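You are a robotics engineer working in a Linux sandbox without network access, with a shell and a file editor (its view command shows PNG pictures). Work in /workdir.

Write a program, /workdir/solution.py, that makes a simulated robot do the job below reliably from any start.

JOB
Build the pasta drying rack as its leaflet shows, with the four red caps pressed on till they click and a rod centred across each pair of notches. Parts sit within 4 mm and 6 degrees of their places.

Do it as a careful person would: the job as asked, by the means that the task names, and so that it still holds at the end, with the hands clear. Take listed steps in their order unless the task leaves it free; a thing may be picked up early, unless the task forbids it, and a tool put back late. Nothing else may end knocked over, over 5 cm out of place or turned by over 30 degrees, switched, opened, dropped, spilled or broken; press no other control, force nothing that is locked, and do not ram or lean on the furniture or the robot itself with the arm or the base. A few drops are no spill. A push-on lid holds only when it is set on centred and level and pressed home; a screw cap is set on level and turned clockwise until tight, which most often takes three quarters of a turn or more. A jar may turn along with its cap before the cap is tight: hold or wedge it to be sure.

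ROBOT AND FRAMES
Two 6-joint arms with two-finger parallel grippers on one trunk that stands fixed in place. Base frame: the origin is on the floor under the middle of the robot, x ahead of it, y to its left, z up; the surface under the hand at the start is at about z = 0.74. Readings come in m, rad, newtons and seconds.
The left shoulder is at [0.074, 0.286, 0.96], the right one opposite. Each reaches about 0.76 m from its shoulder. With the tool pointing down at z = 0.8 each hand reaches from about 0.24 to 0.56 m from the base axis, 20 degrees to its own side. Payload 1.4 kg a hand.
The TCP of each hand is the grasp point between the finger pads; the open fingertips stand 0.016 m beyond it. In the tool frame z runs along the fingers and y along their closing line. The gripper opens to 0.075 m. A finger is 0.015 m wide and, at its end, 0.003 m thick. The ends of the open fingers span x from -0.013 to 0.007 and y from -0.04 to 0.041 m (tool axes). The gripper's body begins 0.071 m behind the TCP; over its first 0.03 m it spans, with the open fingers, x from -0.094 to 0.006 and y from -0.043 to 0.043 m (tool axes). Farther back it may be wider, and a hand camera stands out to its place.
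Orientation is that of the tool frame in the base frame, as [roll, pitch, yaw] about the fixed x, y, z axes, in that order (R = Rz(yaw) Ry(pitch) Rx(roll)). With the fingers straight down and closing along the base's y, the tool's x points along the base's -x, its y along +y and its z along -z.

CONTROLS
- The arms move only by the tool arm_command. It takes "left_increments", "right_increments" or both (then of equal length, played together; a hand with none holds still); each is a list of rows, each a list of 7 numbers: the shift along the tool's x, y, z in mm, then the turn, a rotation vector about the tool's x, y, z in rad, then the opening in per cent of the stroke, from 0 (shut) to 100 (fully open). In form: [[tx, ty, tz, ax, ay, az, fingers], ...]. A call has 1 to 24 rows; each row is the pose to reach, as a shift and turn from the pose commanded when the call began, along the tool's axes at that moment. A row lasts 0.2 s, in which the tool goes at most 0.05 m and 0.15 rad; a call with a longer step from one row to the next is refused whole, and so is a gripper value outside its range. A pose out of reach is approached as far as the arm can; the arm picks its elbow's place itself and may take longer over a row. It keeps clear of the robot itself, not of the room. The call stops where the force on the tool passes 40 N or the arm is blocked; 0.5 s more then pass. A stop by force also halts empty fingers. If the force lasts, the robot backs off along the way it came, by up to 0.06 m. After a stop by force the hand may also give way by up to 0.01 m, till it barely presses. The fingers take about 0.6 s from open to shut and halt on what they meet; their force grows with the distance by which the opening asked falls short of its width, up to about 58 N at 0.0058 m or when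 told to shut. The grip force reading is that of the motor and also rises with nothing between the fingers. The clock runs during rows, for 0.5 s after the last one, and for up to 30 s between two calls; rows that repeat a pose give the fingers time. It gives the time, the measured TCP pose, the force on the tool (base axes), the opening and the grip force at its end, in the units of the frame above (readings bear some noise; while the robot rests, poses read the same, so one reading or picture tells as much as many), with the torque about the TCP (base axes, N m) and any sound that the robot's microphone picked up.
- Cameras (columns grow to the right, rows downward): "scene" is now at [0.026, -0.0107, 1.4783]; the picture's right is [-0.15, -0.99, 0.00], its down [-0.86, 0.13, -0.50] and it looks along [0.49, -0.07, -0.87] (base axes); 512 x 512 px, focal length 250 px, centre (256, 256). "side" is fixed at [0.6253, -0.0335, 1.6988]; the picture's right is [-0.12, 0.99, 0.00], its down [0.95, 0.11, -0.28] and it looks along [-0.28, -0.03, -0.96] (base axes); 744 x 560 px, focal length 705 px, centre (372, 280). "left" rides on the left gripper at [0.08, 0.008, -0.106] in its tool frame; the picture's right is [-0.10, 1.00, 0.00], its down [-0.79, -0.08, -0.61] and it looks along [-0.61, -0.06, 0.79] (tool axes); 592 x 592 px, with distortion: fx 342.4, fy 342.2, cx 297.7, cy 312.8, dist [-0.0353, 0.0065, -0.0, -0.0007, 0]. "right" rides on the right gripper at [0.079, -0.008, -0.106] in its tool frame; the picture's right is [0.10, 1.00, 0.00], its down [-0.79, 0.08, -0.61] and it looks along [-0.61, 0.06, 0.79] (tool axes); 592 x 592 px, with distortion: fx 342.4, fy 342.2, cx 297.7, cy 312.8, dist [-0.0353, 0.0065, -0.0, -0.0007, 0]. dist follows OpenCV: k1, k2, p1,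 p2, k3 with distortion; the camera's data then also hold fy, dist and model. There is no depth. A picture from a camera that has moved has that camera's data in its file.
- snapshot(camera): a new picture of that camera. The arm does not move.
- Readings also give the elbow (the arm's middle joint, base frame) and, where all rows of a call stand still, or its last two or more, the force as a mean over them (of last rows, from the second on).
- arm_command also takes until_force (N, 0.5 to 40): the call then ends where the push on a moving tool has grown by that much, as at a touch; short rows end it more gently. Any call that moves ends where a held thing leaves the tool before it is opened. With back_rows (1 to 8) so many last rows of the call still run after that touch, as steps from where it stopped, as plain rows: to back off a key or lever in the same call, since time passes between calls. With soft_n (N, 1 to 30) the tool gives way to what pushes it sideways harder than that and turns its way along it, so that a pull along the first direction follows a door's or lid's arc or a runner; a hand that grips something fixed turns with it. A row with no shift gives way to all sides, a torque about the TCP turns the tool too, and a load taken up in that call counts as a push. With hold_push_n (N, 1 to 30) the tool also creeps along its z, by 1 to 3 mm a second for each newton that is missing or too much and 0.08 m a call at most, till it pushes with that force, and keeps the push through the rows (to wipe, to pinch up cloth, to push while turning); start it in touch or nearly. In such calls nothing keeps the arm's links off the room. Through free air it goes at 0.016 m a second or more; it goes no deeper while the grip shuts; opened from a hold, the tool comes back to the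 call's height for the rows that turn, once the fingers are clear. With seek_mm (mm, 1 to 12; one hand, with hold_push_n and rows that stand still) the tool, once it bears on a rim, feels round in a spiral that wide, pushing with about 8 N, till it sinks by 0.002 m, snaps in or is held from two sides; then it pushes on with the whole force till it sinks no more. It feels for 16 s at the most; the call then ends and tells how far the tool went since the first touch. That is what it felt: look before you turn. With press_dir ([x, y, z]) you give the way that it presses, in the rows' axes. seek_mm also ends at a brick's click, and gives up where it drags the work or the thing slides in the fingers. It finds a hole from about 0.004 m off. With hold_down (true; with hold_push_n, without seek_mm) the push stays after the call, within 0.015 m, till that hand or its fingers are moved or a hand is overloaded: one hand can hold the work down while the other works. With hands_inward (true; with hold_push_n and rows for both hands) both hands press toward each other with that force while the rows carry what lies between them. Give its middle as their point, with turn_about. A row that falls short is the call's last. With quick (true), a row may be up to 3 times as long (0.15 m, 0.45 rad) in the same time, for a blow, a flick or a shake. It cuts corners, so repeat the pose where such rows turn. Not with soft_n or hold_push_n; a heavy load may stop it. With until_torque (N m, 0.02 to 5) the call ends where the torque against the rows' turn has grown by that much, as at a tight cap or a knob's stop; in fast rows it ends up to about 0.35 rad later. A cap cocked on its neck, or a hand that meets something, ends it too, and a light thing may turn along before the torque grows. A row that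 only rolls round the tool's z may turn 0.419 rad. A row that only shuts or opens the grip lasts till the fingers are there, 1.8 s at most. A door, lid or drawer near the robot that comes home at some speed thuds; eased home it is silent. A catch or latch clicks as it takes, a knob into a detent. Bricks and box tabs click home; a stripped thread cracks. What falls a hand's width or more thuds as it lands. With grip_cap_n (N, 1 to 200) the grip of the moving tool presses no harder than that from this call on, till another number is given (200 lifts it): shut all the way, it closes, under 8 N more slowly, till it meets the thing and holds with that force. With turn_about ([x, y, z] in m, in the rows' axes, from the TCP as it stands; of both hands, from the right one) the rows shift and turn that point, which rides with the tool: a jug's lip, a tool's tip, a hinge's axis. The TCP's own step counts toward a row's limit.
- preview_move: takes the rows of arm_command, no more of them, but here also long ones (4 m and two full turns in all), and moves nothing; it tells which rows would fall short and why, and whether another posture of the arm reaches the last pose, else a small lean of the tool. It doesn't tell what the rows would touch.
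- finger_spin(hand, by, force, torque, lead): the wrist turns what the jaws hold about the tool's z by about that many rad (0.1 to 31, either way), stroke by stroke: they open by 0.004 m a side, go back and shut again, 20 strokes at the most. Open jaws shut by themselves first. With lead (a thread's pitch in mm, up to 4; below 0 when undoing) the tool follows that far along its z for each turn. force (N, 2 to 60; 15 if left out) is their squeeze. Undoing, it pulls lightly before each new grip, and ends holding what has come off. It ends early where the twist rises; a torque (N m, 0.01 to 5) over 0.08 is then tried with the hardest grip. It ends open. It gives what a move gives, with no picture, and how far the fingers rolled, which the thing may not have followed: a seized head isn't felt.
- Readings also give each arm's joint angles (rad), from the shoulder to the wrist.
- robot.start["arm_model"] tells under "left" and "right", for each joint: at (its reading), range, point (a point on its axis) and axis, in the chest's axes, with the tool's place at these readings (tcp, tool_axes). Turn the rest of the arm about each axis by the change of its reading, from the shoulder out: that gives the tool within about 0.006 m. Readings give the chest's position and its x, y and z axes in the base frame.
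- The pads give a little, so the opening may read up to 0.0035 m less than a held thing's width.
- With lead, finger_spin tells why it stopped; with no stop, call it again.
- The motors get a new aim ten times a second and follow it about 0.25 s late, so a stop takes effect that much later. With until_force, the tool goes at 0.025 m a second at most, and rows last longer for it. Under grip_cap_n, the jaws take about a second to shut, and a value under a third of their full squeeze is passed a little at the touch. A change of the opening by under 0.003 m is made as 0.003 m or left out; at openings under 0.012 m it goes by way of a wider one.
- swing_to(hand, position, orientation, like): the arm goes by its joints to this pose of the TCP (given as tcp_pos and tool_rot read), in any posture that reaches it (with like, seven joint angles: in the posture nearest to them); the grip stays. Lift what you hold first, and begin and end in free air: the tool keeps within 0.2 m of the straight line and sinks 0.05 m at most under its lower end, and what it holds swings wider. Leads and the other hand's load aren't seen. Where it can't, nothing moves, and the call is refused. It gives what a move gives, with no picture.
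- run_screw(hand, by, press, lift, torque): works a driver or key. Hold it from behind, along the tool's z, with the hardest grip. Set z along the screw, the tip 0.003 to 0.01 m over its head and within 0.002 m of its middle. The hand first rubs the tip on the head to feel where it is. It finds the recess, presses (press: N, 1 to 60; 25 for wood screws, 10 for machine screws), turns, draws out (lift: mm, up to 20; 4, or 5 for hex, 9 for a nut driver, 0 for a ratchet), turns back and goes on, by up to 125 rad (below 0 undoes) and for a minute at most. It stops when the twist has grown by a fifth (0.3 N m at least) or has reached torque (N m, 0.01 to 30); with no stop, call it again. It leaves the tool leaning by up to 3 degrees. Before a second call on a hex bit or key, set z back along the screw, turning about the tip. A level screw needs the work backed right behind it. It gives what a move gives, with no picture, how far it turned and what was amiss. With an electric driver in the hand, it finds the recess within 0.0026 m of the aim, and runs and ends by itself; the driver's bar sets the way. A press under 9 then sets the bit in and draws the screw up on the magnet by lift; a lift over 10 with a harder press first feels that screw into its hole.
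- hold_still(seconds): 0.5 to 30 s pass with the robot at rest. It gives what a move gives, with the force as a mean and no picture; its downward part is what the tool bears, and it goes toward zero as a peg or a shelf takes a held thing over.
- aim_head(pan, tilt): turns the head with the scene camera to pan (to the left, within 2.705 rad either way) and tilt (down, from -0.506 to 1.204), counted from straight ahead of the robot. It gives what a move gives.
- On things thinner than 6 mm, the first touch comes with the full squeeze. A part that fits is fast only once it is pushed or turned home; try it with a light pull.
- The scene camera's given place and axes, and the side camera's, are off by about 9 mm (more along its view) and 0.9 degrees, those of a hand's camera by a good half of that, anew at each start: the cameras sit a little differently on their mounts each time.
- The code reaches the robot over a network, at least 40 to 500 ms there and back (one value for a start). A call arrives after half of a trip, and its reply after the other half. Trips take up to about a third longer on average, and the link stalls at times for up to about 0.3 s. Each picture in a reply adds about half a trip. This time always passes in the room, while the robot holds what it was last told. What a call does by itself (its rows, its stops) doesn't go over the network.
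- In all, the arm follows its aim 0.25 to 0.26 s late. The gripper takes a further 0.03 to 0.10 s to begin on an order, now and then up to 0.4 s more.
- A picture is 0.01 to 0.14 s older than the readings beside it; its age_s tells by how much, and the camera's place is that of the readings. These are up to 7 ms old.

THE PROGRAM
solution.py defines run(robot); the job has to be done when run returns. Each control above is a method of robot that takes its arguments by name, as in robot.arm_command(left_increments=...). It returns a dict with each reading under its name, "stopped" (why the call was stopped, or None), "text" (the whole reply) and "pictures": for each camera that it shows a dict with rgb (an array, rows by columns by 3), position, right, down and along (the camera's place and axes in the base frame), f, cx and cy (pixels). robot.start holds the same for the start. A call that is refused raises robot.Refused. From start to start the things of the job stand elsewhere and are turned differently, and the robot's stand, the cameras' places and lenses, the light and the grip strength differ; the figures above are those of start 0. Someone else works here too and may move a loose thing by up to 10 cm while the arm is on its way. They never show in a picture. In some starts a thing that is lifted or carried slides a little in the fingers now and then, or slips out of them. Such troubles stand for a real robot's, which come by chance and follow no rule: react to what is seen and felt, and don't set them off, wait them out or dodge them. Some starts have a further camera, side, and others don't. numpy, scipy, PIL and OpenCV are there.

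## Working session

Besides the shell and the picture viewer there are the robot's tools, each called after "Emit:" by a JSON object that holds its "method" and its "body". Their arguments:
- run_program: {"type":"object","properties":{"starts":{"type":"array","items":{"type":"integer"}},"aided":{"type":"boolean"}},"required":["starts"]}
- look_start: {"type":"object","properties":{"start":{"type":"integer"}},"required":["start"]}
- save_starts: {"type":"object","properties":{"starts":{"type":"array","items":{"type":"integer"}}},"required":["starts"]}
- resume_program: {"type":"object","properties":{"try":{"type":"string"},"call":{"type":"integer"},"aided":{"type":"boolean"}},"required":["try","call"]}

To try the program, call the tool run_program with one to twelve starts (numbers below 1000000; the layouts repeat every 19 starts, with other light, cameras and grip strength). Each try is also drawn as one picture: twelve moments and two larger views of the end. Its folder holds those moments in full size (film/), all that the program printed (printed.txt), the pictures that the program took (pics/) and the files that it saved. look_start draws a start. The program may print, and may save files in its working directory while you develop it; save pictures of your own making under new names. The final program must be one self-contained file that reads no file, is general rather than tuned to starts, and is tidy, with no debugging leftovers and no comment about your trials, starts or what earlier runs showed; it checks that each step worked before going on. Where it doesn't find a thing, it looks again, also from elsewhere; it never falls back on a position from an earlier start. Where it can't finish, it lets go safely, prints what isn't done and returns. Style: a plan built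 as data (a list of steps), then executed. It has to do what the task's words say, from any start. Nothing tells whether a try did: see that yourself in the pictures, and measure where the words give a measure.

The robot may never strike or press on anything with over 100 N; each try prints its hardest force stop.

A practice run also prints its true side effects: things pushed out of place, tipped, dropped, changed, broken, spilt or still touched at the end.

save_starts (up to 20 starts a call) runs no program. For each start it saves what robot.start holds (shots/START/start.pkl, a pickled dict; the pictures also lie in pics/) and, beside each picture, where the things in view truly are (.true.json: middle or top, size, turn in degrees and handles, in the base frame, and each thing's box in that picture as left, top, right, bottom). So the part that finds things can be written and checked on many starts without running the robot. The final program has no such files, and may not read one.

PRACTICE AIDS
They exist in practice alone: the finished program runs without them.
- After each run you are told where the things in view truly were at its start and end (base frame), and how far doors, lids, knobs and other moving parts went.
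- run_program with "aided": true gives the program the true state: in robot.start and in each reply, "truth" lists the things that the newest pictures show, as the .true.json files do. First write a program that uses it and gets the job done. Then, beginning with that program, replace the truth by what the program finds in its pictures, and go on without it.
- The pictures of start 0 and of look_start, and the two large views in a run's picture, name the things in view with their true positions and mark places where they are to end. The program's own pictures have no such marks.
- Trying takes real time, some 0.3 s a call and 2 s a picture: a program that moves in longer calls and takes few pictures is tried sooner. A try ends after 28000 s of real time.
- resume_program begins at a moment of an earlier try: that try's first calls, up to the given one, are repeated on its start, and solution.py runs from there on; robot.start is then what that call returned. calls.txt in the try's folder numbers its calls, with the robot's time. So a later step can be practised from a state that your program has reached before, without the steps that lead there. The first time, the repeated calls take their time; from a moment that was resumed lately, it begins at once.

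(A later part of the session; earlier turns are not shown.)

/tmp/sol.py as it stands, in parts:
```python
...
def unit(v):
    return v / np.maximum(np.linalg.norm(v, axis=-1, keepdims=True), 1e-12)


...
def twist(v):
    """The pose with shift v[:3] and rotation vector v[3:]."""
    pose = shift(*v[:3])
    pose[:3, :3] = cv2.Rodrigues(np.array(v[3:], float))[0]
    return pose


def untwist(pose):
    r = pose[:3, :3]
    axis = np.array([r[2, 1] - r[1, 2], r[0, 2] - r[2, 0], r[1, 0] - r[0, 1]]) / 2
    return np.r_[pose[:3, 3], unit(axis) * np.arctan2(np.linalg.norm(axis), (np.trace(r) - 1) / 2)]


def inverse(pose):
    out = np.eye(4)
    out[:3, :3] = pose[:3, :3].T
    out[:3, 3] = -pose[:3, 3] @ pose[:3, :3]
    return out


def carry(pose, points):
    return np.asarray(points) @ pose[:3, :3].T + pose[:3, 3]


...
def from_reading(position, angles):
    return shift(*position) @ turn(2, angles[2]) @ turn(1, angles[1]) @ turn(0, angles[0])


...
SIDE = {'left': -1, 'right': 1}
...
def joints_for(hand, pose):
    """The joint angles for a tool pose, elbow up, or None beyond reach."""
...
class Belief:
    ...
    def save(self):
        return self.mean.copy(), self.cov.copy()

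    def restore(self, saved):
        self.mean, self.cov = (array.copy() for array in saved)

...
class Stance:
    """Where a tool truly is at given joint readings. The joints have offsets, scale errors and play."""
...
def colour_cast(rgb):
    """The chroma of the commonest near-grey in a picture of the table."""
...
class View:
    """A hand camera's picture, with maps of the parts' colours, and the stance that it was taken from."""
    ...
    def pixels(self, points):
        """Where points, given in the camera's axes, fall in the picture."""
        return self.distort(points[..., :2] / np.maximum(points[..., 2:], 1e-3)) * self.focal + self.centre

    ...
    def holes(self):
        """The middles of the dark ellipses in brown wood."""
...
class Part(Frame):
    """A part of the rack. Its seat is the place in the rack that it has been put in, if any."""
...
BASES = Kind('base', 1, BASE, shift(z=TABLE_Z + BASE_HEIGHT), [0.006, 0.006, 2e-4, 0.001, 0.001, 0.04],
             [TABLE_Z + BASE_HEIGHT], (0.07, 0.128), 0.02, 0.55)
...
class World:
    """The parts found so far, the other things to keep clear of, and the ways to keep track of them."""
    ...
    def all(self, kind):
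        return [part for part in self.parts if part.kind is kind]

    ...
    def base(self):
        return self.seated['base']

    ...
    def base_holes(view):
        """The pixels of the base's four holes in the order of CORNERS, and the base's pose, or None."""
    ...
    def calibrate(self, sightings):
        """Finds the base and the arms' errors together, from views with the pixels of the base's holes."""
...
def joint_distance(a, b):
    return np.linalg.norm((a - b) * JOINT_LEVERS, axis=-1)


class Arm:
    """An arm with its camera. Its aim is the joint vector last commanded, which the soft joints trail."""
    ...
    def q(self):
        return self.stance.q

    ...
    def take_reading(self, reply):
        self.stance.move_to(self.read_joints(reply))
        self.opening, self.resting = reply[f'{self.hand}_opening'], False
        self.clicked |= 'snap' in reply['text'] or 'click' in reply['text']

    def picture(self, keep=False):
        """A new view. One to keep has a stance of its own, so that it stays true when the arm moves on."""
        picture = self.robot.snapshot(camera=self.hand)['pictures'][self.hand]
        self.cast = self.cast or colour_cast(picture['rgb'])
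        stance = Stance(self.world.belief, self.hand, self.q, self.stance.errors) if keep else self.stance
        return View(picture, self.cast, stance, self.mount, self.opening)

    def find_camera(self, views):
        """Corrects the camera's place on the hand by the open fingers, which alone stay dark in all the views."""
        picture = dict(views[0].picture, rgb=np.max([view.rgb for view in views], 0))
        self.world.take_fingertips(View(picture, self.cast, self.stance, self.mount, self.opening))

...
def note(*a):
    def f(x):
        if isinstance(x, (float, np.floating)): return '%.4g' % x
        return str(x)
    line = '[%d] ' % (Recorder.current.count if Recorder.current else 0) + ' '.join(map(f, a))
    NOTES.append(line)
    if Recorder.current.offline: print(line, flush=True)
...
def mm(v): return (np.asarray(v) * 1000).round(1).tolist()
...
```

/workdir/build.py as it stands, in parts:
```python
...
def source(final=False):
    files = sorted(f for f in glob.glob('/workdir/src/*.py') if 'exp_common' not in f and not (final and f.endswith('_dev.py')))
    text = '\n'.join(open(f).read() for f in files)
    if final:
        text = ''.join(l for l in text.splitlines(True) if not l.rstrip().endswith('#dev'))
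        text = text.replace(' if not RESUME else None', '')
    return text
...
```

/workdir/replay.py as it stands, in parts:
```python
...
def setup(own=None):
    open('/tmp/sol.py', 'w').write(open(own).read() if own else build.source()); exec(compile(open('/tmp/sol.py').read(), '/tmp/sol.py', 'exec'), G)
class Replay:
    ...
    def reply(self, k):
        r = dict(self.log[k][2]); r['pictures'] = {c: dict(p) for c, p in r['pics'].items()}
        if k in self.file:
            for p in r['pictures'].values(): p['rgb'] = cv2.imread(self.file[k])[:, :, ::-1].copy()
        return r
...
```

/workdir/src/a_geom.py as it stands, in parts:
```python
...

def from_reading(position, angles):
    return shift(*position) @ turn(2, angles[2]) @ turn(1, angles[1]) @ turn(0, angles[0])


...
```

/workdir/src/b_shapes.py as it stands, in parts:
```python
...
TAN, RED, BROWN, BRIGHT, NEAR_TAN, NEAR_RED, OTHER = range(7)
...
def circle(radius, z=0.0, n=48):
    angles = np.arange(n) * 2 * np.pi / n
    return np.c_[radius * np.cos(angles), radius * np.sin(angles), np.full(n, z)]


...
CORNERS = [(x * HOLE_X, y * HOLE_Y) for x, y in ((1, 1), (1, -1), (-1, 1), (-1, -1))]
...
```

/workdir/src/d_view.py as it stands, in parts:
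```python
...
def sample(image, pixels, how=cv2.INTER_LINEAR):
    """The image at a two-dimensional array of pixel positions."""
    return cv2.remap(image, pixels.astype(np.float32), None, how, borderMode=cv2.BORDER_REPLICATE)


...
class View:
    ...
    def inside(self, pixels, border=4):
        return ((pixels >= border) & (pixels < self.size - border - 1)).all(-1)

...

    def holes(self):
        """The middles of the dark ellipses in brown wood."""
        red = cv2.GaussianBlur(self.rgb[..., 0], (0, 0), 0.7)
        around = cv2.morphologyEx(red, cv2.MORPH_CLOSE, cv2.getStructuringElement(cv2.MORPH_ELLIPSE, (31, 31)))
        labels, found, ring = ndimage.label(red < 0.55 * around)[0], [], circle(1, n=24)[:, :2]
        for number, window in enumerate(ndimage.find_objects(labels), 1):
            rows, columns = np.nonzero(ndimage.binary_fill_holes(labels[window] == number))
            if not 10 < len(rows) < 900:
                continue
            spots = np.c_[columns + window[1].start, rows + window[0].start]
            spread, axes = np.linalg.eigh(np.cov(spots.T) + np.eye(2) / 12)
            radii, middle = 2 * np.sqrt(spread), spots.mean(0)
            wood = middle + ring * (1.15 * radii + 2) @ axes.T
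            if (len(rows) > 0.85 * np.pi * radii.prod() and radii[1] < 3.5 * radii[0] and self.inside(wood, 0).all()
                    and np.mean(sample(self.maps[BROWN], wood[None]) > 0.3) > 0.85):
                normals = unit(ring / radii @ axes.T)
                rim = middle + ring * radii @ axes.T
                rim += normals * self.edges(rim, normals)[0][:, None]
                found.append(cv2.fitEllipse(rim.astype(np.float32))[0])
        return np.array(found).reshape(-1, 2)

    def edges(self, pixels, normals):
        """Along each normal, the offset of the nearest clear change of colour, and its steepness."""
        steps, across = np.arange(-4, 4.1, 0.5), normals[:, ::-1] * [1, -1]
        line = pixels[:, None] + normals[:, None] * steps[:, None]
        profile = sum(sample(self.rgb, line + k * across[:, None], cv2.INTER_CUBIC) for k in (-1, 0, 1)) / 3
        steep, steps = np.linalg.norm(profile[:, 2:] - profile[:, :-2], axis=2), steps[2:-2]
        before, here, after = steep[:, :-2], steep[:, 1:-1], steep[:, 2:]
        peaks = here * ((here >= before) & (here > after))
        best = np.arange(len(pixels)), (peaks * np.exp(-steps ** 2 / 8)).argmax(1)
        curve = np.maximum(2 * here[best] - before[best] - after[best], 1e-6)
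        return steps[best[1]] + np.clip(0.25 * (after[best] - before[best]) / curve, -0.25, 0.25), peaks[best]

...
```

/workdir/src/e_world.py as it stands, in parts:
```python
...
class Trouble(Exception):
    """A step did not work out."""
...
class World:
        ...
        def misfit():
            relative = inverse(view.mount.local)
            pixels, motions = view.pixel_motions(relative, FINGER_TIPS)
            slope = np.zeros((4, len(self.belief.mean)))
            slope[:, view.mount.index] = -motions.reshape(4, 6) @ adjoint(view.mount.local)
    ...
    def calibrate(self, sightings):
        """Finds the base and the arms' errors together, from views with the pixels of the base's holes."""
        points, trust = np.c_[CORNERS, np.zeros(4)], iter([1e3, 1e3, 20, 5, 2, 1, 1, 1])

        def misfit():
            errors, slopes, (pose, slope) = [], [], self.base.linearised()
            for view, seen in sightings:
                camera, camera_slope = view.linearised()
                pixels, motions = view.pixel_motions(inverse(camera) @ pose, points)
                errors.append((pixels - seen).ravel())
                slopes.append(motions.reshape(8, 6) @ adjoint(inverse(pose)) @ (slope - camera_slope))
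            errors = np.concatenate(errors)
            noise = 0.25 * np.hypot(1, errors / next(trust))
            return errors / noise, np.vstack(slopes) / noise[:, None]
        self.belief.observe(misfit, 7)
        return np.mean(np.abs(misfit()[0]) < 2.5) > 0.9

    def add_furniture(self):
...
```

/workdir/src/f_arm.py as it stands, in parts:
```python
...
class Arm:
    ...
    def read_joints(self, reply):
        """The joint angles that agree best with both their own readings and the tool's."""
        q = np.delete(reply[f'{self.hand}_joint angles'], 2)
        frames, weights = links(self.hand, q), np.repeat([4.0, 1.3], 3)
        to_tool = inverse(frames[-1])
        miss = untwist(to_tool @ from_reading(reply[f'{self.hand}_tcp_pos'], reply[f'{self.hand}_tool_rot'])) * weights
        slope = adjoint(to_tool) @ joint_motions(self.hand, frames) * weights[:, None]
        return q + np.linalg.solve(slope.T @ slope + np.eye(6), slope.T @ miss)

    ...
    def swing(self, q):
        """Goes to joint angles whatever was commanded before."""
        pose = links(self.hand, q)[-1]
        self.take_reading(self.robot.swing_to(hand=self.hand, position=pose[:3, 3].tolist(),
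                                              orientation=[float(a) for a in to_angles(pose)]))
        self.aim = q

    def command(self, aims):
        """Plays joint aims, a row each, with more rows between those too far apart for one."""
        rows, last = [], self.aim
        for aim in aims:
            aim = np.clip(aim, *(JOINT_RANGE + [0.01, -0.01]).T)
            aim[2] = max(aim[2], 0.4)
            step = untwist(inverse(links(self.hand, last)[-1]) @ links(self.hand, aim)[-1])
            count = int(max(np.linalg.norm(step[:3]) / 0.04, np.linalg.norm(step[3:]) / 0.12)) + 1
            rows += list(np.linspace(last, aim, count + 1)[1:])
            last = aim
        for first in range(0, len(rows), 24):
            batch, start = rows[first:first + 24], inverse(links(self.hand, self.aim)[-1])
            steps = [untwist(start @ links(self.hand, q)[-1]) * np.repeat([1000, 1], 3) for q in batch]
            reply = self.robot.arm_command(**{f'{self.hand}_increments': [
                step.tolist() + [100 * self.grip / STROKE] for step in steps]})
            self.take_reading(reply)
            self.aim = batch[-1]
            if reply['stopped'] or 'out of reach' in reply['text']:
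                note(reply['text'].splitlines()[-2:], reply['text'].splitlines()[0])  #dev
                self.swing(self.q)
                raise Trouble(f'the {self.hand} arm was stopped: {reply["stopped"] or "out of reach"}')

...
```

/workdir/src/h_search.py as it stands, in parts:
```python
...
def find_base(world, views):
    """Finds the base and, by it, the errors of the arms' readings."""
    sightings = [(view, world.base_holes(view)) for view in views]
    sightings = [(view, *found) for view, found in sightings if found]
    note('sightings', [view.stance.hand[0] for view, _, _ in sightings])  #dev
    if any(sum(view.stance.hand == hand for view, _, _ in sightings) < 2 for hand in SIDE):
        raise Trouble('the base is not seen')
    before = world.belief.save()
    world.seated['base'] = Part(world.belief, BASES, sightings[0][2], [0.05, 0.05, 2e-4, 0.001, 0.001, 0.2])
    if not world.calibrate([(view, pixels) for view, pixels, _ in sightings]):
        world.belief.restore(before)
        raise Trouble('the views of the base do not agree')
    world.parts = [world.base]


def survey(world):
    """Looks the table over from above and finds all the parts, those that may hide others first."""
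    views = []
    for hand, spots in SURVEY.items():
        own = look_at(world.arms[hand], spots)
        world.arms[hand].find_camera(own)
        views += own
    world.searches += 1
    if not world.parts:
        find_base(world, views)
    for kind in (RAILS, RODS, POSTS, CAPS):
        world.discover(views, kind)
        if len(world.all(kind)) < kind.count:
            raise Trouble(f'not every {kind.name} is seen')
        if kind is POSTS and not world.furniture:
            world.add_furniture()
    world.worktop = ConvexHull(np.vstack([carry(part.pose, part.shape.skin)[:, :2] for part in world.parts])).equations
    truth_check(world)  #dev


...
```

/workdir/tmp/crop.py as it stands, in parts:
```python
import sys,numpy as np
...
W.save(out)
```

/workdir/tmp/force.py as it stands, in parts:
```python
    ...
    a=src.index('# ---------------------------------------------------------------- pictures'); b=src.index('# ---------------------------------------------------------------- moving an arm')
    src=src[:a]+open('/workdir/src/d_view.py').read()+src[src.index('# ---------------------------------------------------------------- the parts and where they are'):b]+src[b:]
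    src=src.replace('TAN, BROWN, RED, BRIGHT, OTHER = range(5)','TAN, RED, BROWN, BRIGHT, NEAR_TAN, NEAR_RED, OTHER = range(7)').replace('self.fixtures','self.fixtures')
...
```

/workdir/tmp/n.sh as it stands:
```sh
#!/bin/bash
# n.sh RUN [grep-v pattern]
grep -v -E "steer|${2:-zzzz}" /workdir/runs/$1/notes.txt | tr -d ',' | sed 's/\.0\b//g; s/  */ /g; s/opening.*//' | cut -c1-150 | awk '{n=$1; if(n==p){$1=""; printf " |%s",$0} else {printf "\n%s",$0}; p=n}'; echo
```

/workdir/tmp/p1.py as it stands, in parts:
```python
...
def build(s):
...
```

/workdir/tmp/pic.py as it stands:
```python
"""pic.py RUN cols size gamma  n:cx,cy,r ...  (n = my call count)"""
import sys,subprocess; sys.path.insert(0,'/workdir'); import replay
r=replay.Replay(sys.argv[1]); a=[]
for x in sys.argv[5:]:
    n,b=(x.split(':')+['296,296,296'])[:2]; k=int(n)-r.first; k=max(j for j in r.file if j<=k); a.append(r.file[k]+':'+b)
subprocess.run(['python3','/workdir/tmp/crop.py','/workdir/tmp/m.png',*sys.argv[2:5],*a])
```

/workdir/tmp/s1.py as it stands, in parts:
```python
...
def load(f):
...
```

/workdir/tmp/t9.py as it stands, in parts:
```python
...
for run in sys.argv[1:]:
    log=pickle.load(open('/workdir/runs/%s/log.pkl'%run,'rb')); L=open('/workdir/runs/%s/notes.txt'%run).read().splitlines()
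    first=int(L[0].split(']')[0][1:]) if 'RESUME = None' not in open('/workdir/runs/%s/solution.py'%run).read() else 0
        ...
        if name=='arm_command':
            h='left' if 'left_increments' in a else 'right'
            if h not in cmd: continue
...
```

View /workdir/start0/pics/000_side.png

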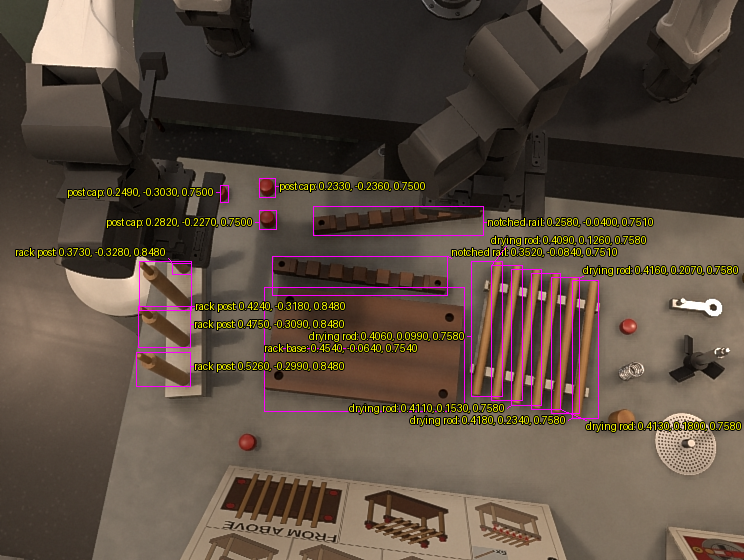

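```bash
cd /workdir; cat > tmp/t11.py <<'E'
"""distribution of the lead after each command"""
import sys,re,pickle; sys.path.insert(0,'/workdir'); import build, numpy as np
G={}; exec(build.source(),G); globals().update(G)
for run in sys.argv[1:]:
    log=pickle.load(open('/workdir/runs/%s/log.pkl'%run,'rb')); L=open('/workdir/runs/%s/notes.txt'%run).read().splitlines()
    miss={int(l.split(']')[0][1:])-1 for l in L if ' miss ' in l}
    cmd={}
    for k,(name,a,r) in enumerate(log):
        if name=='swing_to': cmd[a['hand']]=from_reading(a['position'],a['orientation'])
        if name=='arm_command':
            h='left' if 'left_increments' in a else 'right'
            row=np.array(a[h+'_increments'][-1][:6])/np.repeat([1000,1],3); cmd[h]=cmd[h]@twist(row)
            m=from_reading(r[h+'_tcp_pos'],r[h+'_tool_rot']); d=cmd[h][:3,3]-m[:3,3]
            qa=joints_for(h,cmd[h]); q=np.delete(r[h+'_joint angles'],2)
            if k in miss and qa is not None and (joint_distance(qa,q)>0.02 or np.linalg.norm(d)>0.018): print(run,k,h,'jd %.3f'%joint_distance(qa,q),(1000*d).round(),(1000*(qa-q)).round(),q.round(2),r[h+'_force'])
E
python3 tmp/t11.py 027_start{7,10,11,12,13,14,15,16,17} | cut -c1-200
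```

```text
027_start7 274 right jd 0.022 [0. 0. 7.] [ -4. -36.  29. -32. -11.  -7.] [0.53 0.56 1.05 1.2  1.78 0.41] [3.5, 2.9, 1.4]
027_start10 482 right jd 0.025 [-1. -1.  6.] [  2. -37.  43. -33.   4.   5.] [0.88 0.71 0.83 1.17 1.56 0.01] [3.1, 4.0, 3.2]
027_start10 484 right jd 0.028 [-0. -1.  6.] [  0. -42.  51. -39.   3.   3.] [0.88 0.68 0.9  1.12 1.56 0.02] [2.6, 3.7, 2.3]
027_start11 615 left jd 0.016 [-11.   5. -16.] [  2.  23.  15.  33. -20.  -8.] [0.78 0.5  1.25 1.03 1.88 0.58] [-0.4, 0.4, 3.2]
027_start11 617 left jd 0.017 [-13.   5. -17.] [  4.  21.  22.  33. -27.  -9.] [0.77 0.5  1.26 1.03 1.87 0.58] [-2.5, 2.3, 1.5]
027_start11 619 left jd 0.018 [-14.   4. -17.] [  4.  23.  19.  33. -33.  -5.] [0.77 0.5  1.27 1.03 1.87 0.58] [-0.3, 0.9, 2.7]
027_start11 633 left jd 0.018 [-10. -14.  -7.] [ 19.  16.  -1.  -9. -54. -21.] [0.77 0.48 1.31 0.99 1.85 0.55] [-1.0, 3.8, 0.5]
027_start12 313 right jd 0.021 [ 1. -2. 10.] [ -2. -36.  30. -31.  10.  -5.] [0.63 0.65 0.94 1.1  1.9  0.55] [3.9, 2.6, 1.7]
027_start12 344 right jd 0.016 [ -9. -12. -15.] [ 3. 30. 19. 13. 11.  2.] [0.91 0.65 1.68 0.71 1.65 0.89] [1.6, 1.0, 2.3]
027_start12 346 right jd 0.025 [-17. -23. -18.] [ 3. 38. 24. 51.  9. -2.] [0.91 0.66 1.67 0.71 1.65 0.89] [-0.6, -1.0, 2.5]
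027_start12 348 right jd 0.036 [-25. -33. -21.] [ 1. 48. 34. 86.  6.  3.] [0.91 0.66 1.67 0.72 1.66 0.89] [-0.9, 0.4, 2.1]
027_start12 356 right jd 0.016 [-13. -11. -14.] [  3.  29.  19.  17. -11.  -8.] [0.91 0.66 1.68 0.7  1.65 0.89] [-1.8, -2.6, 2.8]
027_start12 358 right jd 0.026 [-18. -24. -18.] [ 1. 40. 24. 58.  7. -8.] [0.91 0.66 1.67 0.71 1.65 0.89] [-0.4, -1.0, 3.9]
027_start12 366 right jd 0.017 [-13. -13. -15.] [ 2. 31. 19. 21. -8. -7.] [0.92 0.66 1.68 0.7  1.65 0.89] [-0.6, -1.6, 3.2]
027_start12 368 right jd 0.030 [-19. -26. -19.] [ 1. 43. 22. 69.  6.  6.] [0.92 0.66 1.68 0.7  1.66 0.89] [-1.2, -2.0, 2.5]
027_start12 376 right jd 0.017 [-13. -13. -16.] [  2.  32.  21.  17. -10.  -9.] [0.92 0.66 1.68 0.7  1.65 0.89] [-0.4, -0.4, 2.7]
027_start12 378 right jd 0.028 [-20. -25. -19.] [ 2. 42. 25. 64.  6.  6.] [0.92 0.66 1.68 0.7  1.65 0.89] [-0.9, -1.8, 2.6]
027_start13 342 right jd 0.029 [-6.  7.  9.] [  9. -48.  48. -28. -17.   1.] [0.24 0.65 0.92 1.13 1.62 0.11] [5.3, 1.2, 2.2]
027_start13 347 right jd 0.029 [-5.  7. 10.] [ 10. -49.  44. -26. -14.  11.] [0.24 0.65 0.93 1.12 1.62 0.11] [4.8, 0.8, 2.6]
027_start13 352 right jd 0.025 [-6.  6.  9.] [ 10. -43.  40. -20. -13.  12.] [0.24 0.64 0.94 1.12 1.62 0.11] [6.0, 0.8, 2.7]
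027_start13 357 right jd 0.023 [-5.  4. 11.] [  9. -43.  32. -12.  -4.  10.] [0.24 0.64 0.95 1.11 1.62 0.12] [-1.8, -0.8, -1.5]
027_start13 359 right jd 0.025 [-5.  5.  9.] [ 10. -44.  39. -21.  -6.  11.] [0.24 0.6  1.02 1.06 1.62 0.12] [7.5, 2.0, 2.5]
027_start13 391 right jd 0.022 [-6.  5. 12.] [ 16. -39.  26. -19.   6.  15.] [ 0.72  0.66  0.95  1.04  1.53 -0.08] [5.5, 6.0, 2.9]
027_start13 406 right jd 0.028 [ -7.  10. -10.] [ 11. -14.  65. -45. -12.  12.] [-0.02  1.11  0.96  0.4   1.56 -0.03] [-5.6, 0.9, 1.7]
027_start13 413 right jd 0.025 [ -7.   9. -10.] [ 12. -11.  60. -36.  -7.  13.] [-0.03  1.11  0.97  0.39  1.56 -0.03] [-2.6, 0.5, 0.7]
027_start13 415 right jd 0.028 [-4.  8.  2.] [ 12. -33.  59. -39.  -7.   0.] [-0.03  1.11  1.01  0.36  1.56 -0.03] [3.8, -0.8, 0.4]
027_start13 422 right jd 0.023 [ -7.   9. -11.] [ 11.  -9.  56. -32. -12.  14.] [-0.02  1.11  0.98  0.38  1.56 -0.03] [1.2, 0.8, 1.1]
027_start13 424 right jd 0.025 [-3.  9.  2.] [ 11. -28.  50. -34. -12.  15.] [-0.02  1.11  1.02  0.36  1.56 -0.03] [1.8, -0.9, -0.3]
027_start13 426 right jd 0.028 [-0.  9. 13.] [ 11. -47.  47. -25.  -9.  16.] [-0.02  1.11  1.02  0.35  1.56 -0.03] [2.6, -0.4, -2.5]
027_start13 433 right jd 0.021 [-7.  6. -9.] [  8.  -9.  52. -28.  -2.  13.] [-0.03  1.11  0.99  0.37  1.56 -0.03] [-8.2, 0.2, 1.2]
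027_start13 447 right jd 0.020 [-6.  6.  5.] [ 15. -35.  26. -14. -13.  17.] [0.31 0.04 1.82 0.65 1.6  0.01] [3.1, 1.7, 2.4]
027_start13 563 right jd 0.022 [-5.  4.  9.] [ 16. -40.  24. -16.   5.  17.] [0.57 0.39 1.43 1.04 1.76 0.6 ] [3.2, 1.3, 1.0]
```

```bash
cd /workdir; bash tmp/n.sh 027_start15 | head -4 | cut -c1-400; bash tmp/n.sh 027_start12 | sed -n 3p | cut -c1-900;  python3 tmp/pic.py 027_start8 4 400 0.7 24 26 28 30 32 34 36 22
```

```text
[2] ===== 0 find the parts clock 2 cpu 0.4238
[36] sightings ['r' 'r' 'r' 'r' 'r' 'r' 'l' 'l' 'l' 'l' 'l'] | TROUBLE find the parts the views of the base do not agree
[72] sightings ['r' 'r' 'r' 'r' 'r' 'r' 'l' 'l' 'l' 'l'] | rail ([333 -20.7] 0.89) ([388.3 -44.3] 0.89) | rod ([469.5 117] 0.78) ([451.4 251.6] 0.84) ([465.8 143.9] 0.68) ([461.6 170.8] 0.72) ([458.5 197.8] 0.75) ([456.7 225.1] 0.69) | post ([431.5 -246.4] 0.72) ([483.6 -245.4] 0.7) ([535.9 -244.6] 0.69) ([587.9 -243.5] 0.7) | cap ([371.3 300.3] 0.37) ([322.1 -302.8] 1) ([600.7 -86.7] 1) ([663.1 -
[36] sightings ['r' 'r' 'r' 'r' 'l' 'l' 'l' 'l' 'l' 'l'] | rail ([316.9 -21] 0.9) ([219.2 -5] 0.88) | rod ([332.1 160.1] 0.83) ([341.1 295.5] 0.89) ([334.2 187.2] 0.83) ([335.8 214.3] 0.77) ([339.7 268.4] 0.84) ([337.6 241.3] 0.81) | post ([369.5 -223.9] 0.72) ([428.1 -218.8] 0.41) ([525.3 -210.5] 0.71) ([473.4 -215] 0.71) | post ([372.2 -224.6] 0.52) ([524.2 -210.5] 0.71) ([472.3 -214.9] 0.71) ([425.3 -219.8] 0.45) | post ([370.3 -223.8] 0.6) ([526 -210.2] 0.71) ([474.2 -214.7] 0.62) ([370.3 -223.8] 0.72) | cap ([324.3 342.9] 0.41) ([305.8 -284.4] 0.98) ([204.5 -204] 0.97) ([544.3 -45.5] 1) | cap ([305.7 -284.4] 0.98) ([204.4 -203.9] 0.97) ([544.2 -45.5] 1) ([324.3 342.8] 0.42) | cap ([305.9 -284.7] 0.98) ([204.5 -204.3] 0.97) ([544.2 -45.6] 1) ([539.6 -131.8] 0.91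) | truth rail[0.1 -0.1 0.1] rail[-0.6 -0.5 0.3] rod[-0.6 0.2 -0.3] rod[-0.9 0.6 0] rod[-0.4 0.2 0.1] rod[-0.6 0.4 0.3] rod[
```

View /workdir/tmp/m.png

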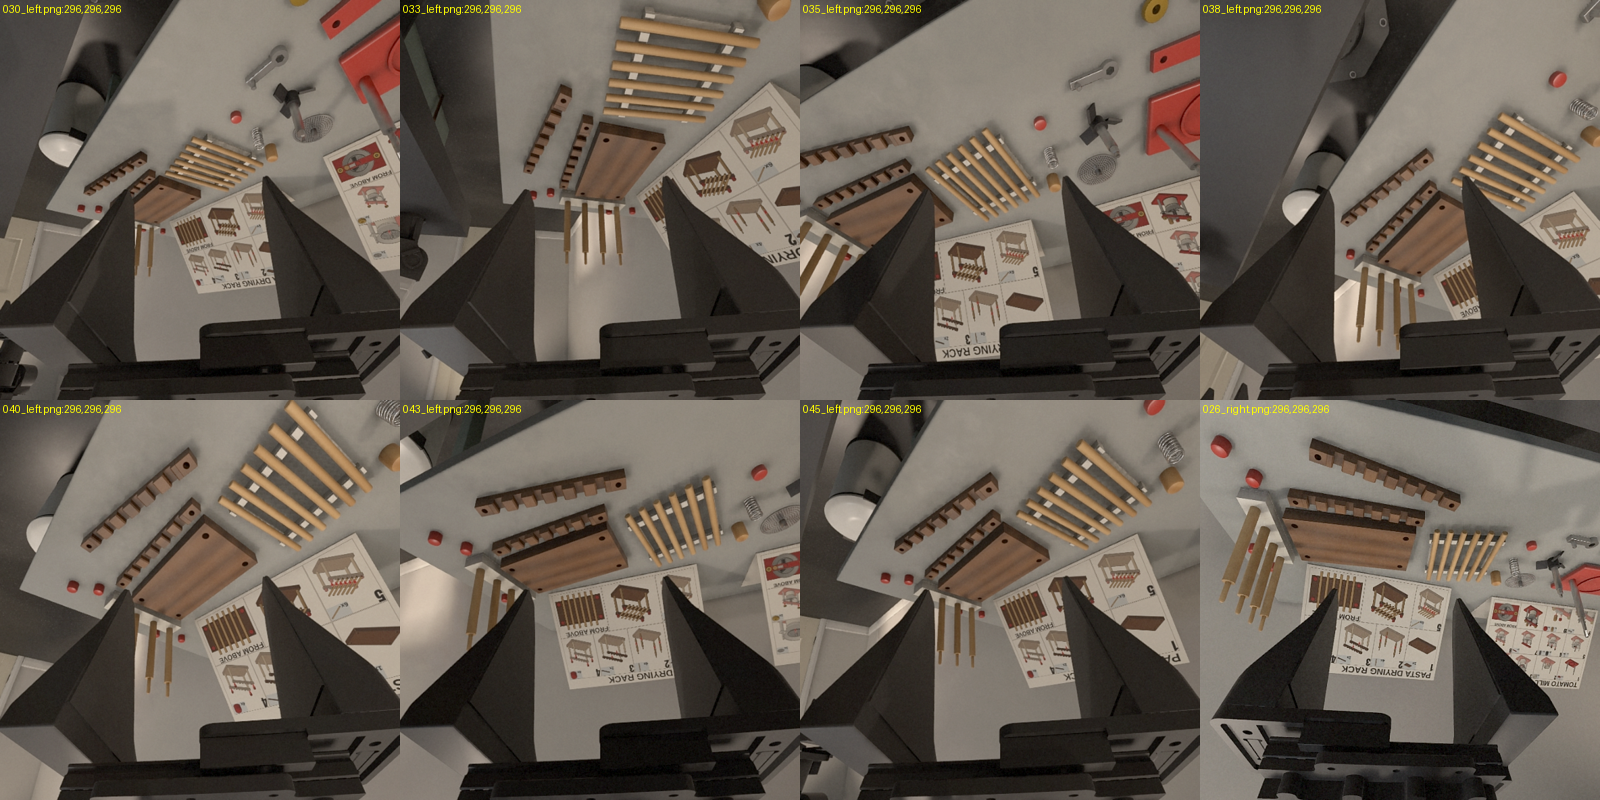

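```bash
cd /workdir; cat > tmp/h1.py <<'E'
"""hole finder on recorded surveys"""
import sys,glob; sys.path.insert(0,'/workdir'); import replay, numpy as np, cv2
replay.setup(); G=replay.G; globals().update({k:v for k,v in G.items() if k!='__name__'})
def views_of(run,first=3,last=36):
    r=replay.Replay(run); G['Recorder'](r); W=World(); W.arms={h:Arm(r,W,h) for h in SIDE}; V=[]
    for k in range(1,len(r.log)):
        name,a,rep=r.log[k]
        if name!='snapshot':
            for arm in W.arms.values(): arm.take_reading(rep)
        elif k>=first:
            if k>last: break
            arm=W.arms[a['camera']]; pic=r.reply(k)['pictures'][arm.hand]; arm.cast=arm.cast or colour_cast(pic['rgb'])
            V.append(View(pic,arm.cast,Stance(W.belief,arm.hand,arm.q,arm.stance.errors),arm.mount,arm.opening)); V[-1].k=k
    for h in SIDE: W.arms[h].find_camera([v for v in V if v.stance.hand==h])
    return W,V
ALL=[('022_start%d'%s,3,36) for s in range(1,7)]+[('027_start%d'%s,3,36) for s in (7,8,10,11,12,13,14,15,16,17)]+[('027_start8',37,72),('027_start8',73,108),('027_start15',37,72)]
if __name__=='__main__':
    W,V=views_of(sys.argv[1]); ims=[]
    for v in V:
        if v.k in map(int,sys.argv[2:]):
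            h=v.holes(); b=W.base_holes(v); im=cv2.resize(v.picture['rgb'][:,:,::-1],None,fx=3,fy=3,interpolation=cv2.INTER_CUBIC)
            for p in h: cv2.circle(im,tuple(((p+.5)*3).astype(int)),18,(0,255,0) if b and any((p==x).all() for x in b[0]) else (255,0,255),1)
            c=((h.mean(0) if not b else b[0].mean(0))*3).astype(int); im=np.pad(im,((400,400),(400,400),(0,0)))[c[1]+150:c[1]+650,c[0]+150:c[0]+650].copy(); cv2.putText(im,str(v.k),(5,20),0,.7,(0,255,255),2); ims.append(im)
    ims+=[0*ims[0]]*(-len(ims)%3); cv2.imwrite('/workdir/tmp/m.png',np.vstack([np.hstack(ims[k:k+3]) for k in range(0,len(ims),3)]))
E
python3 tmp/h1.py 027_start8 26 30 32 34 36 22; python3 - <<'E'
import sys; sys.path.insert(0,'/workdir/tmp'); from h1 import *
W,V=views_of('027_start15')
S=[(v,*b) for v in V for b in [W.base_holes(v)] if b]
W.seated['base']=Part(W.belief,BASES,S[0][2],[0.05,0.05,2e-4,0.001,0.001,0.2]); print(W.calibrate([(v,p) for v,p,_ in S]))
for v,p,_ in S: print(v.k,(v.pixels(carry(inverse(v.pose)@W.base.pose,np.c_[CORNERS,np.zeros(4)]))-p).round(1).ravel())
E
```

```text
False
7 [  8.3   0.6 -62.4  23.9   8.8   1.  -85.  -11.6]
9 [ 3.2 -2.9  2.8 -3.5  4.1 -3.9  3.8 -4.9]
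13 [ 3.6 -3.   4.  -5.4  5.2 -3.6  6.7 -7.3]
17 [ 3.2 -1.8  4.3 -4.3  4.4 -1.8  7.2 -4.1]
19 [ 0.1 -2.8 -2.1 -2.9  0.8 -4.6 -1.9 -5. ]
21 [ 3.7 -1.7  3.4 -3.6  5.1 -2.2  5.6 -5.1]
26 [-5.3 -1.  -3.7 -0.5 -5.9 -1.  -4.2 -0.4]
28 [-3.3 -2.8 -3.6 -1.9 -4.1 -3.5 -4.5 -2.5]
32 [-4.1 -2.4 -4.  -1.5 -5.3 -3.4 -4.8 -1.9]
34 [-1.4 -2.4 -2.7 -1.9 -1.8 -3.5 -3.8 -2.7]
36 [-3.4 -1.6 -3.4 -1.1 -4.6 -2.4 -4.1 -1.4]
```

View /workdir/tmp/m.png

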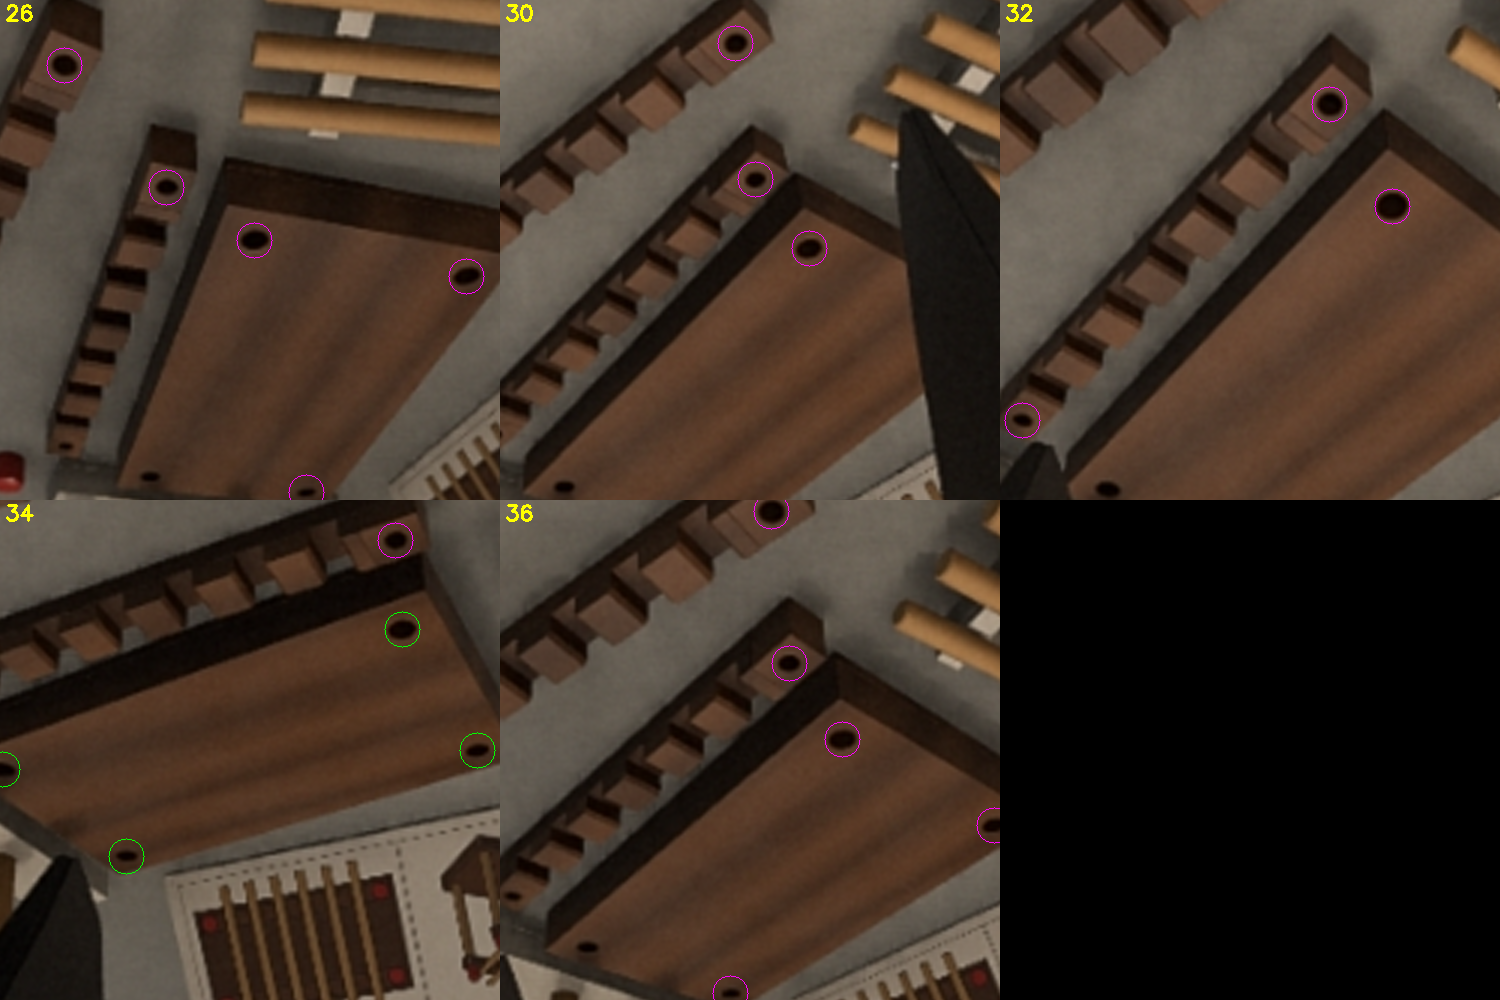

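```bash
cd /workdir; python3 - <<'E'
p='src/d_view.py'; s=open(p).read()
old=s[s.index("    def holes(self):"):s.index("    def edges(self")]
new='''    def holes(self):
        """The middles of the dark ellipses in brown wood, lit or shaded."""
        red, found, ring = cv2.GaussianBlur(self.rgb[..., 0], (0, 0), 0.7), [], circle(1, n=24)[:, :2]
        for size, darkness in ((31, 0.55), (11, 0.55), (31, 0.35)):
            around = cv2.morphologyEx(red, cv2.MORPH_CLOSE, cv2.getStructuringElement(cv2.MORPH_ELLIPSE, (size, size)))
            labels = ndimage.label(red < darkness * around)[0]
            for number, window in enumerate(ndimage.find_objects(labels), 1):
                rows, columns = np.nonzero(ndimage.binary_fill_holes(labels[window] == number))
                spots = np.c_[columns + window[1].start, rows + window[0].start]
                if not 8 < len(spots) < 900 or any(np.linalg.norm(spots.mean(0) - hole) < 4 for hole in found):
                    continue
                spread, axes = np.linalg.eigh(np.cov(spots.T) + np.eye(2) / 12)
                radii, middle = 2 * np.sqrt(spread), spots.mean(0)
                wood = middle + ring * (1.15 * radii + 2) @ axes.T
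                if (len(spots) > 0.85 * np.pi * radii.prod() and radii[1] < 3.5 * radii[0] and self.inside(wood).all()
                        and np.mean(sample(self.maps[BROWN], wood[None]) > 0.3) > 0.85):
                    normals = unit(ring / radii @ axes.T)
                    rim = middle + ring * radii @ axes.T
                    rim += normals * self.edges(rim, normals)[0][:, None]
                    found.append(cv2.fitEllipse(rim.astype(np.float32))[0])
        return np.array(found).reshape(-1, 2)

'''
s=s.replace(old,new); open(p,'w').write(s)
p='src/e_world.py'; s=open(p).read()
s=s.replace('''        """Finds the base and the arms' errors together, from views with the pixels of the base's holes."""''','''        """Finds the base and the arms' errors together, from views with the pixels of the base's holes. Gives for
        each view how many pixels it is off then."""''')
s=s.replace("iter([1e3, 1e3, 20, 5, 2, 1, 1, 1])","iter([1e3, 1e3, 20, 5, 2, 1, 1, 1e9])")
s=s.replace("        return np.mean(np.abs(misfit()[0]) < 2.5) > 0.9\n","        return 0.25 * np.abs(misfit()[0]).reshape(-1, 8).max(1)\n")
open(p,'w').write(s)
p='src/h_search.py'; s=open(p).read()
old=s[s.index("    if any(sum(view.stance.hand == hand"):s.index("def survey(world):")]
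new='''    before = world.belief.save()
    while all(sum(view.stance.hand == hand for view, _, _ in sightings) >= 2 for hand in SIDE):
        world.seated['base'] = Part(world.belief, BASES, sightings[0][2], [0.05, 0.05, 2e-4, 0.001, 0.001, 0.2])
        errors = world.calibrate([(view, pixels) for view, pixels, _ in sightings])
        note('errors', errors.round(1))  #dev
        if errors.max() < 1.5:
            world.parts = [world.base]
            return
        world.belief.restore(before)
        del sightings[errors.argmax()]
    raise Trouble('the base is not seen well enough')


'''
s=s.replace(old,new); open(p,'w').write(s)
E
cat > tmp/h2.py <<'E'
import sys; sys.path.insert(0,'/workdir/tmp'); from h1 import *
for a in ALL:
    W,V=views_of(*a); print(a)
    try: find_base(W,V); print('   base',mm(untwist(W.base.pose)))
    except Trouble as e: print(e)
E
python3 tmp/h2.py | tr -d "',"
```

```text
(022_start1 3 36)
[0] sightings [r r r r r l l l l]
[0] errors [0.1 0.1 0.1 0.1 0.1 0.1 0.  0.1 0.1]
   base [495.1 -77.5 768.0 -0.0 0.0 -58.8]
(022_start2 3 36)
[0] sightings [r r r r r r l l l l l l]
[0] errors [0.2 0.  0.1 0.1 0.1 0.1 0.1 0.1 0.1 0.2 0.1 0.1]
   base [460.2 -82.6 768.0 -0.0 0.1 -30.7]
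(022_start3 3 36)
[0] sightings [r r r r r r l l l l l l]
[0] errors [0.3 2.7 0.2 0.2 0.1 0.3 0.2 0.1 0.1 0.1 0.1 0. ]
[0] errors [0.1 0.1 0.1 0.1 0.1 0.2 0.1 0.1 0.1 0.1 0. ]
   base [480.8 -40.9 768.0 0.0 0.1 -214.1]
(022_start4 3 36)
[0] sightings [r r r r l l l l l l]
[0] errors [0.1 0.1 0.1 0.1 0.1 0.1 0.1 0.1 0.  0.1]
   base [460.1 -74.5 768.0 0.0 0.1 -13.7]
(022_start5 3 36)
[0] sightings [r r r l l l l]
[0] errors [0.1 0.1 0.1 0.1 0.1 0.1 0.1]
   base [479.5 -21.0 768.0 -0.1 0.1 -51.9]
(022_start6 3 36)
[0] sightings [r r r r r l l l l l]
[0] errors [0.1 0.1 0.1 0.1 0.1 0.1 0.1 0.1 0.1 0.1]
   base [455.0 -92.2 768.0 -0.0 0.0 -5.6]
(027_start7 3 36)
[0] sightings [r r r r r l l l l l]
[0] errors [0.1 0.1 0.1 0.1 0.1 0.1 0.2 0.1 0.1 0.1]
   base [410.2 -83.6 768.0 -0.0 0.1 25.6]
(027_start8 3 36)
[0] sightings [r r r r l l l l]
[0] errors [0.  0.  0.1 0.1 0.1 0.1 0.1 0.1]
   base [509.8 -137.7 768.0 -0.0 0.0 64.9]
(027_start10 3 36)
[0] sightings [r r r r r l l l l l l l]
[0] errors [0.1 0.1 0.1 0.1 0.1 0.1 0.1 0.1 0.1 0.1 0.1 0. ]
   base [430.5 -11.9 768.0 -0.1 0.1 25.8]
(027_start11 3 36)
[0] sightings [r r r r l l l l]
[0] errors [0.1 0.1 0.1 0.  0.1 0.1 0.1 0.1]
   base [475.0 -84.2 768.0 -0.0 0.0 -53.0]
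(027_start12 3 36)
[0] sightings [r r r r l l l l l l]
[0] errors [0.1 0.1 0.1 0.  0.1 0.1 0.1 0.1 0.1 0.1]
   base [430.3 -29.3 768.0 -0.0 0.1 22.5]
(027_start13 3 36)
[0] sightings [r r r r r l l l l l]
[0] errors [0.1 0.1 0.1 0.1 0.1 0.1 0.1 0.1 0.1 0.1]
   base [486.9 -84.3 768.0 -0.0 0.1 -67.1]
(027_start14 3 36)
[0] sightings [r r r r l l l l l l]
[0] errors [0.1 0.1 0.  0.1 0.1 0.2 0.1 0.1 0.1 0.2]
   base [453.4 -24.6 768.0 0.0 0.1 -9.2]
(027_start15 3 36)
[0] sightings [r r r r r r l l l l l]
[0] errors [85.   4.9  7.3  7.2  5.   5.6  5.9  4.5  5.3  3.8  4.6]
[0] errors [0.1 0.1 0.1 0.1 0.1 0.1 0.1 0.  0.1 0.1]
   base [481.3 -65.3 768.0 -0.0 0.0 44.4]
(027_start16 3 36)
[0] sightings [r r r r r l l l]
[0] errors [0.1 0.1 0.1 0.  0.1 0.1 0.2 0.1]
   base [471.2 -131.7 768.0 -0.0 0.0 19.7]
(027_start17 3 36)
[0] sightings [r r r r l l l l]
[0] errors [0.1 0.2 0.2 0.1 0.1 0.1 0.1 0.2]
   base [495.8 -61.7 768.0 -0.1 0.1 57.6]
(027_start8 37 72)
[0] sightings [r r r r r r r l l l]
[0] errors [0.1 0.1 0.1 0.1 0.1 0.1 0.1 0.1 0.1 0.1]
   base [509.6 -137.8 768.0 -0.0 0.1 65.7]
(027_start8 73 108)
[0] sightings [r r r r r r r l l l]
[0] errors [0.1 0.1 0.1 0.1 0.1 0.1 0.2 0.1 0.  0.1]
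   base [510.1 -136.9 768.0 -0.0 0.1 65.0]
(027_start15 37 72)
[0] sightings [r r r r r r l l l l]
[0] errors [0.1 0.2 0.1 0.1 0.1 0.1 0.2 0.1 0.1 0.1]
   base [482.7 -66.0 768.0 -0.0 -0.0 40.8]
```

```bash
cd /workdir; sed -i 's/if errors.max() < 1.5:/if errors.max() < 0.8:/' src/h_search.py; sed -n '/^POSTS = Kind/,/^CAPS/p' src/e_world.py; cat > tmp/h3.py <<'E'
import sys,time; sys.path.insert(0,'/workdir/tmp'); from h1 import *
for a in [ALL[int(k)] for k in sys.argv[1:]] or ALL:
    W,V=views_of(*a); print(a); t=time.time()
    G['look_at']=lambda arm,spots:[v for v in V if v.stance.hand==arm.hand]; Arm.find_camera,fc=(lambda *a:0),Arm.find_camera
    try: survey(W)
    except Trouble as e: print(e)
    Arm.find_camera=fc; print('time',time.time()-t)
E
V=1 python3 tmp/h3.py 10 | tr -d "'," | cut -c1-200
```

```text
POSTS = Kind('post', 4, POST, shift(z=TABLE_Z + 0.006 + TENON), [0.004, 0.004, 0.001, 0.015, 0.015, 1e-4],
             TABLE_Z + np.linspace(0.05, 0.16, 5), (0.007, 0.007), 0.014, 0.5)
RODS = Kind('rod', 6, ROD, shift(z=TABLE_Z + 0.018) @ turn(1, np.pi / 2), [5e-4, 0.003, 0.006, 0.025, 0.002, 1e-4],
            [TABLE_Z + 0.018], (0.095, 0.005), 0.012, 0.55)
RAILS = Kind('rail', 2, RAIL, shift(z=TABLE_Z), [0.004, 0.006, 2e-4, 0.001, 0.002, 0.025],
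             [TABLE_Z + 0.008], (0.009, 0.122), 0.024, 0.6)
CAPS = Kind('cap', 4, CAP, shift(z=TABLE_Z), [0.004, 0.004, 2e-4, 0.002, 0.002, 1e-4],
(027_start12 3 36)
[0] sightings [r r r r l l l l l l]
[0] errors [0.1 0.1 0.1 0.  0.1 0.1 0.1 0.1 0.1 0.1]
[0]  raw [318.0 -20.0] [220.0 -6.0]
[0]  aligned [317.2 -21.5] [218.6 -4.7]
[0] rail ([316.9 -21.0] 0.9) ([219.2 -5.0] 0.88)
[0]  raw [332.0 160.0] [342.0 296.0] [334.0 188.0] [336.0 214.0] [340.0 268.0] [338.0 242.0]
[0]  aligned [332.2 160.5] [341.3 294.7] [334.0 187.1] [335.8 214.2] [339.7 268.5] [336.7 241.2]
[0] rod ([332.1 160.1] 0.83) ([341.1 295.5] 0.89) ([334.2 187.2] 0.83) ([335.8 214.3] 0.77) ([339.7 268.4] 0.84) ([337.6 241.3] 0.81)
[0]  raw [370.0 -224.0] [422.0 -218.0] [528.0 -212.0] [474.0 -214.0]
[0]  aligned [370.7 -224.0] [424.0 -219.6] [527.1 -211.0] [475.2 -214.9]
[0] post ([374.7 -225.0] 0.48) ([422.2 -219.1] 0.7) ([526.1 -209.9] 0.71) ([474.1 -214.6] 0.7)
[0]  raw [422.2 -219.1] [526.1 -209.9] [474.1 -214.6] [370.0 -224.0]
[0]  aligned [422.2 -219.1] [526.1 -209.9] [474.1 -214.6] [371.5 -223.8]
[0] post ([422.5 -219.1] 0.7) ([526.3 -210.0] 0.7) ([474.4 -214.6] 0.7) ([370.6 -223.7] 0.73)
[0]  raw [324.0 350.0] [306.0 -284.0] [206.0 -204.0] [540.0 -132.0]
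[0]  aligned [325.5 349.6] [306.2 -284.8] [204.9 -204.3] [540.8 -131.6]
[0] cap ([324.2 343.0] 0.41) ([306.1 -284.3] 0.98) ([204.8 -204.0] 0.97) ([539.9 -131.5] 1.0)
[0]  raw [306.1 -284.3] [204.8 -204.0] [539.9 -131.5] [326.0 352.0]
[0]  aligned [306.1 -284.3] [204.8 -204.0] [539.9 -131.5] [325.7 349.5]
[0] cap ([306.0 -284.3] 0.98) ([204.7 -203.9] 0.97) ([539.8 -131.5] 1.0) ([324.2 343.0] 0.41)
[0]  raw [306.0 -284.3] [204.7 -203.9] [539.8 -131.5] [544.0 -46.0]
[0]  aligned [306.0 -284.3] [204.7 -203.9] [539.8 -131.5] [545.2 -45.2]
[0] cap ([306.1 -284.6] 0.99) ([204.7 -204.3] 0.97) ([539.7 -131.6] 1.0) ([544.3 -45.3] 1.0)
[0] truth rail[0.1 -0.1 0.1] rail[-0.6 -0.5 0.4] rod[-0.6 0.2 -0.2] rod[-0.9 0.6 0.1] rod[-0.4 0.2 0.1] rod[-0.6 0.4 0.3] rod[-0.6 0.4 -0.1] rod[-0.8 0.4 0.2] post[0.7 -0.7 0.1] post[0.6 -0.1 0.1] pos
time 23.86300754547119
```

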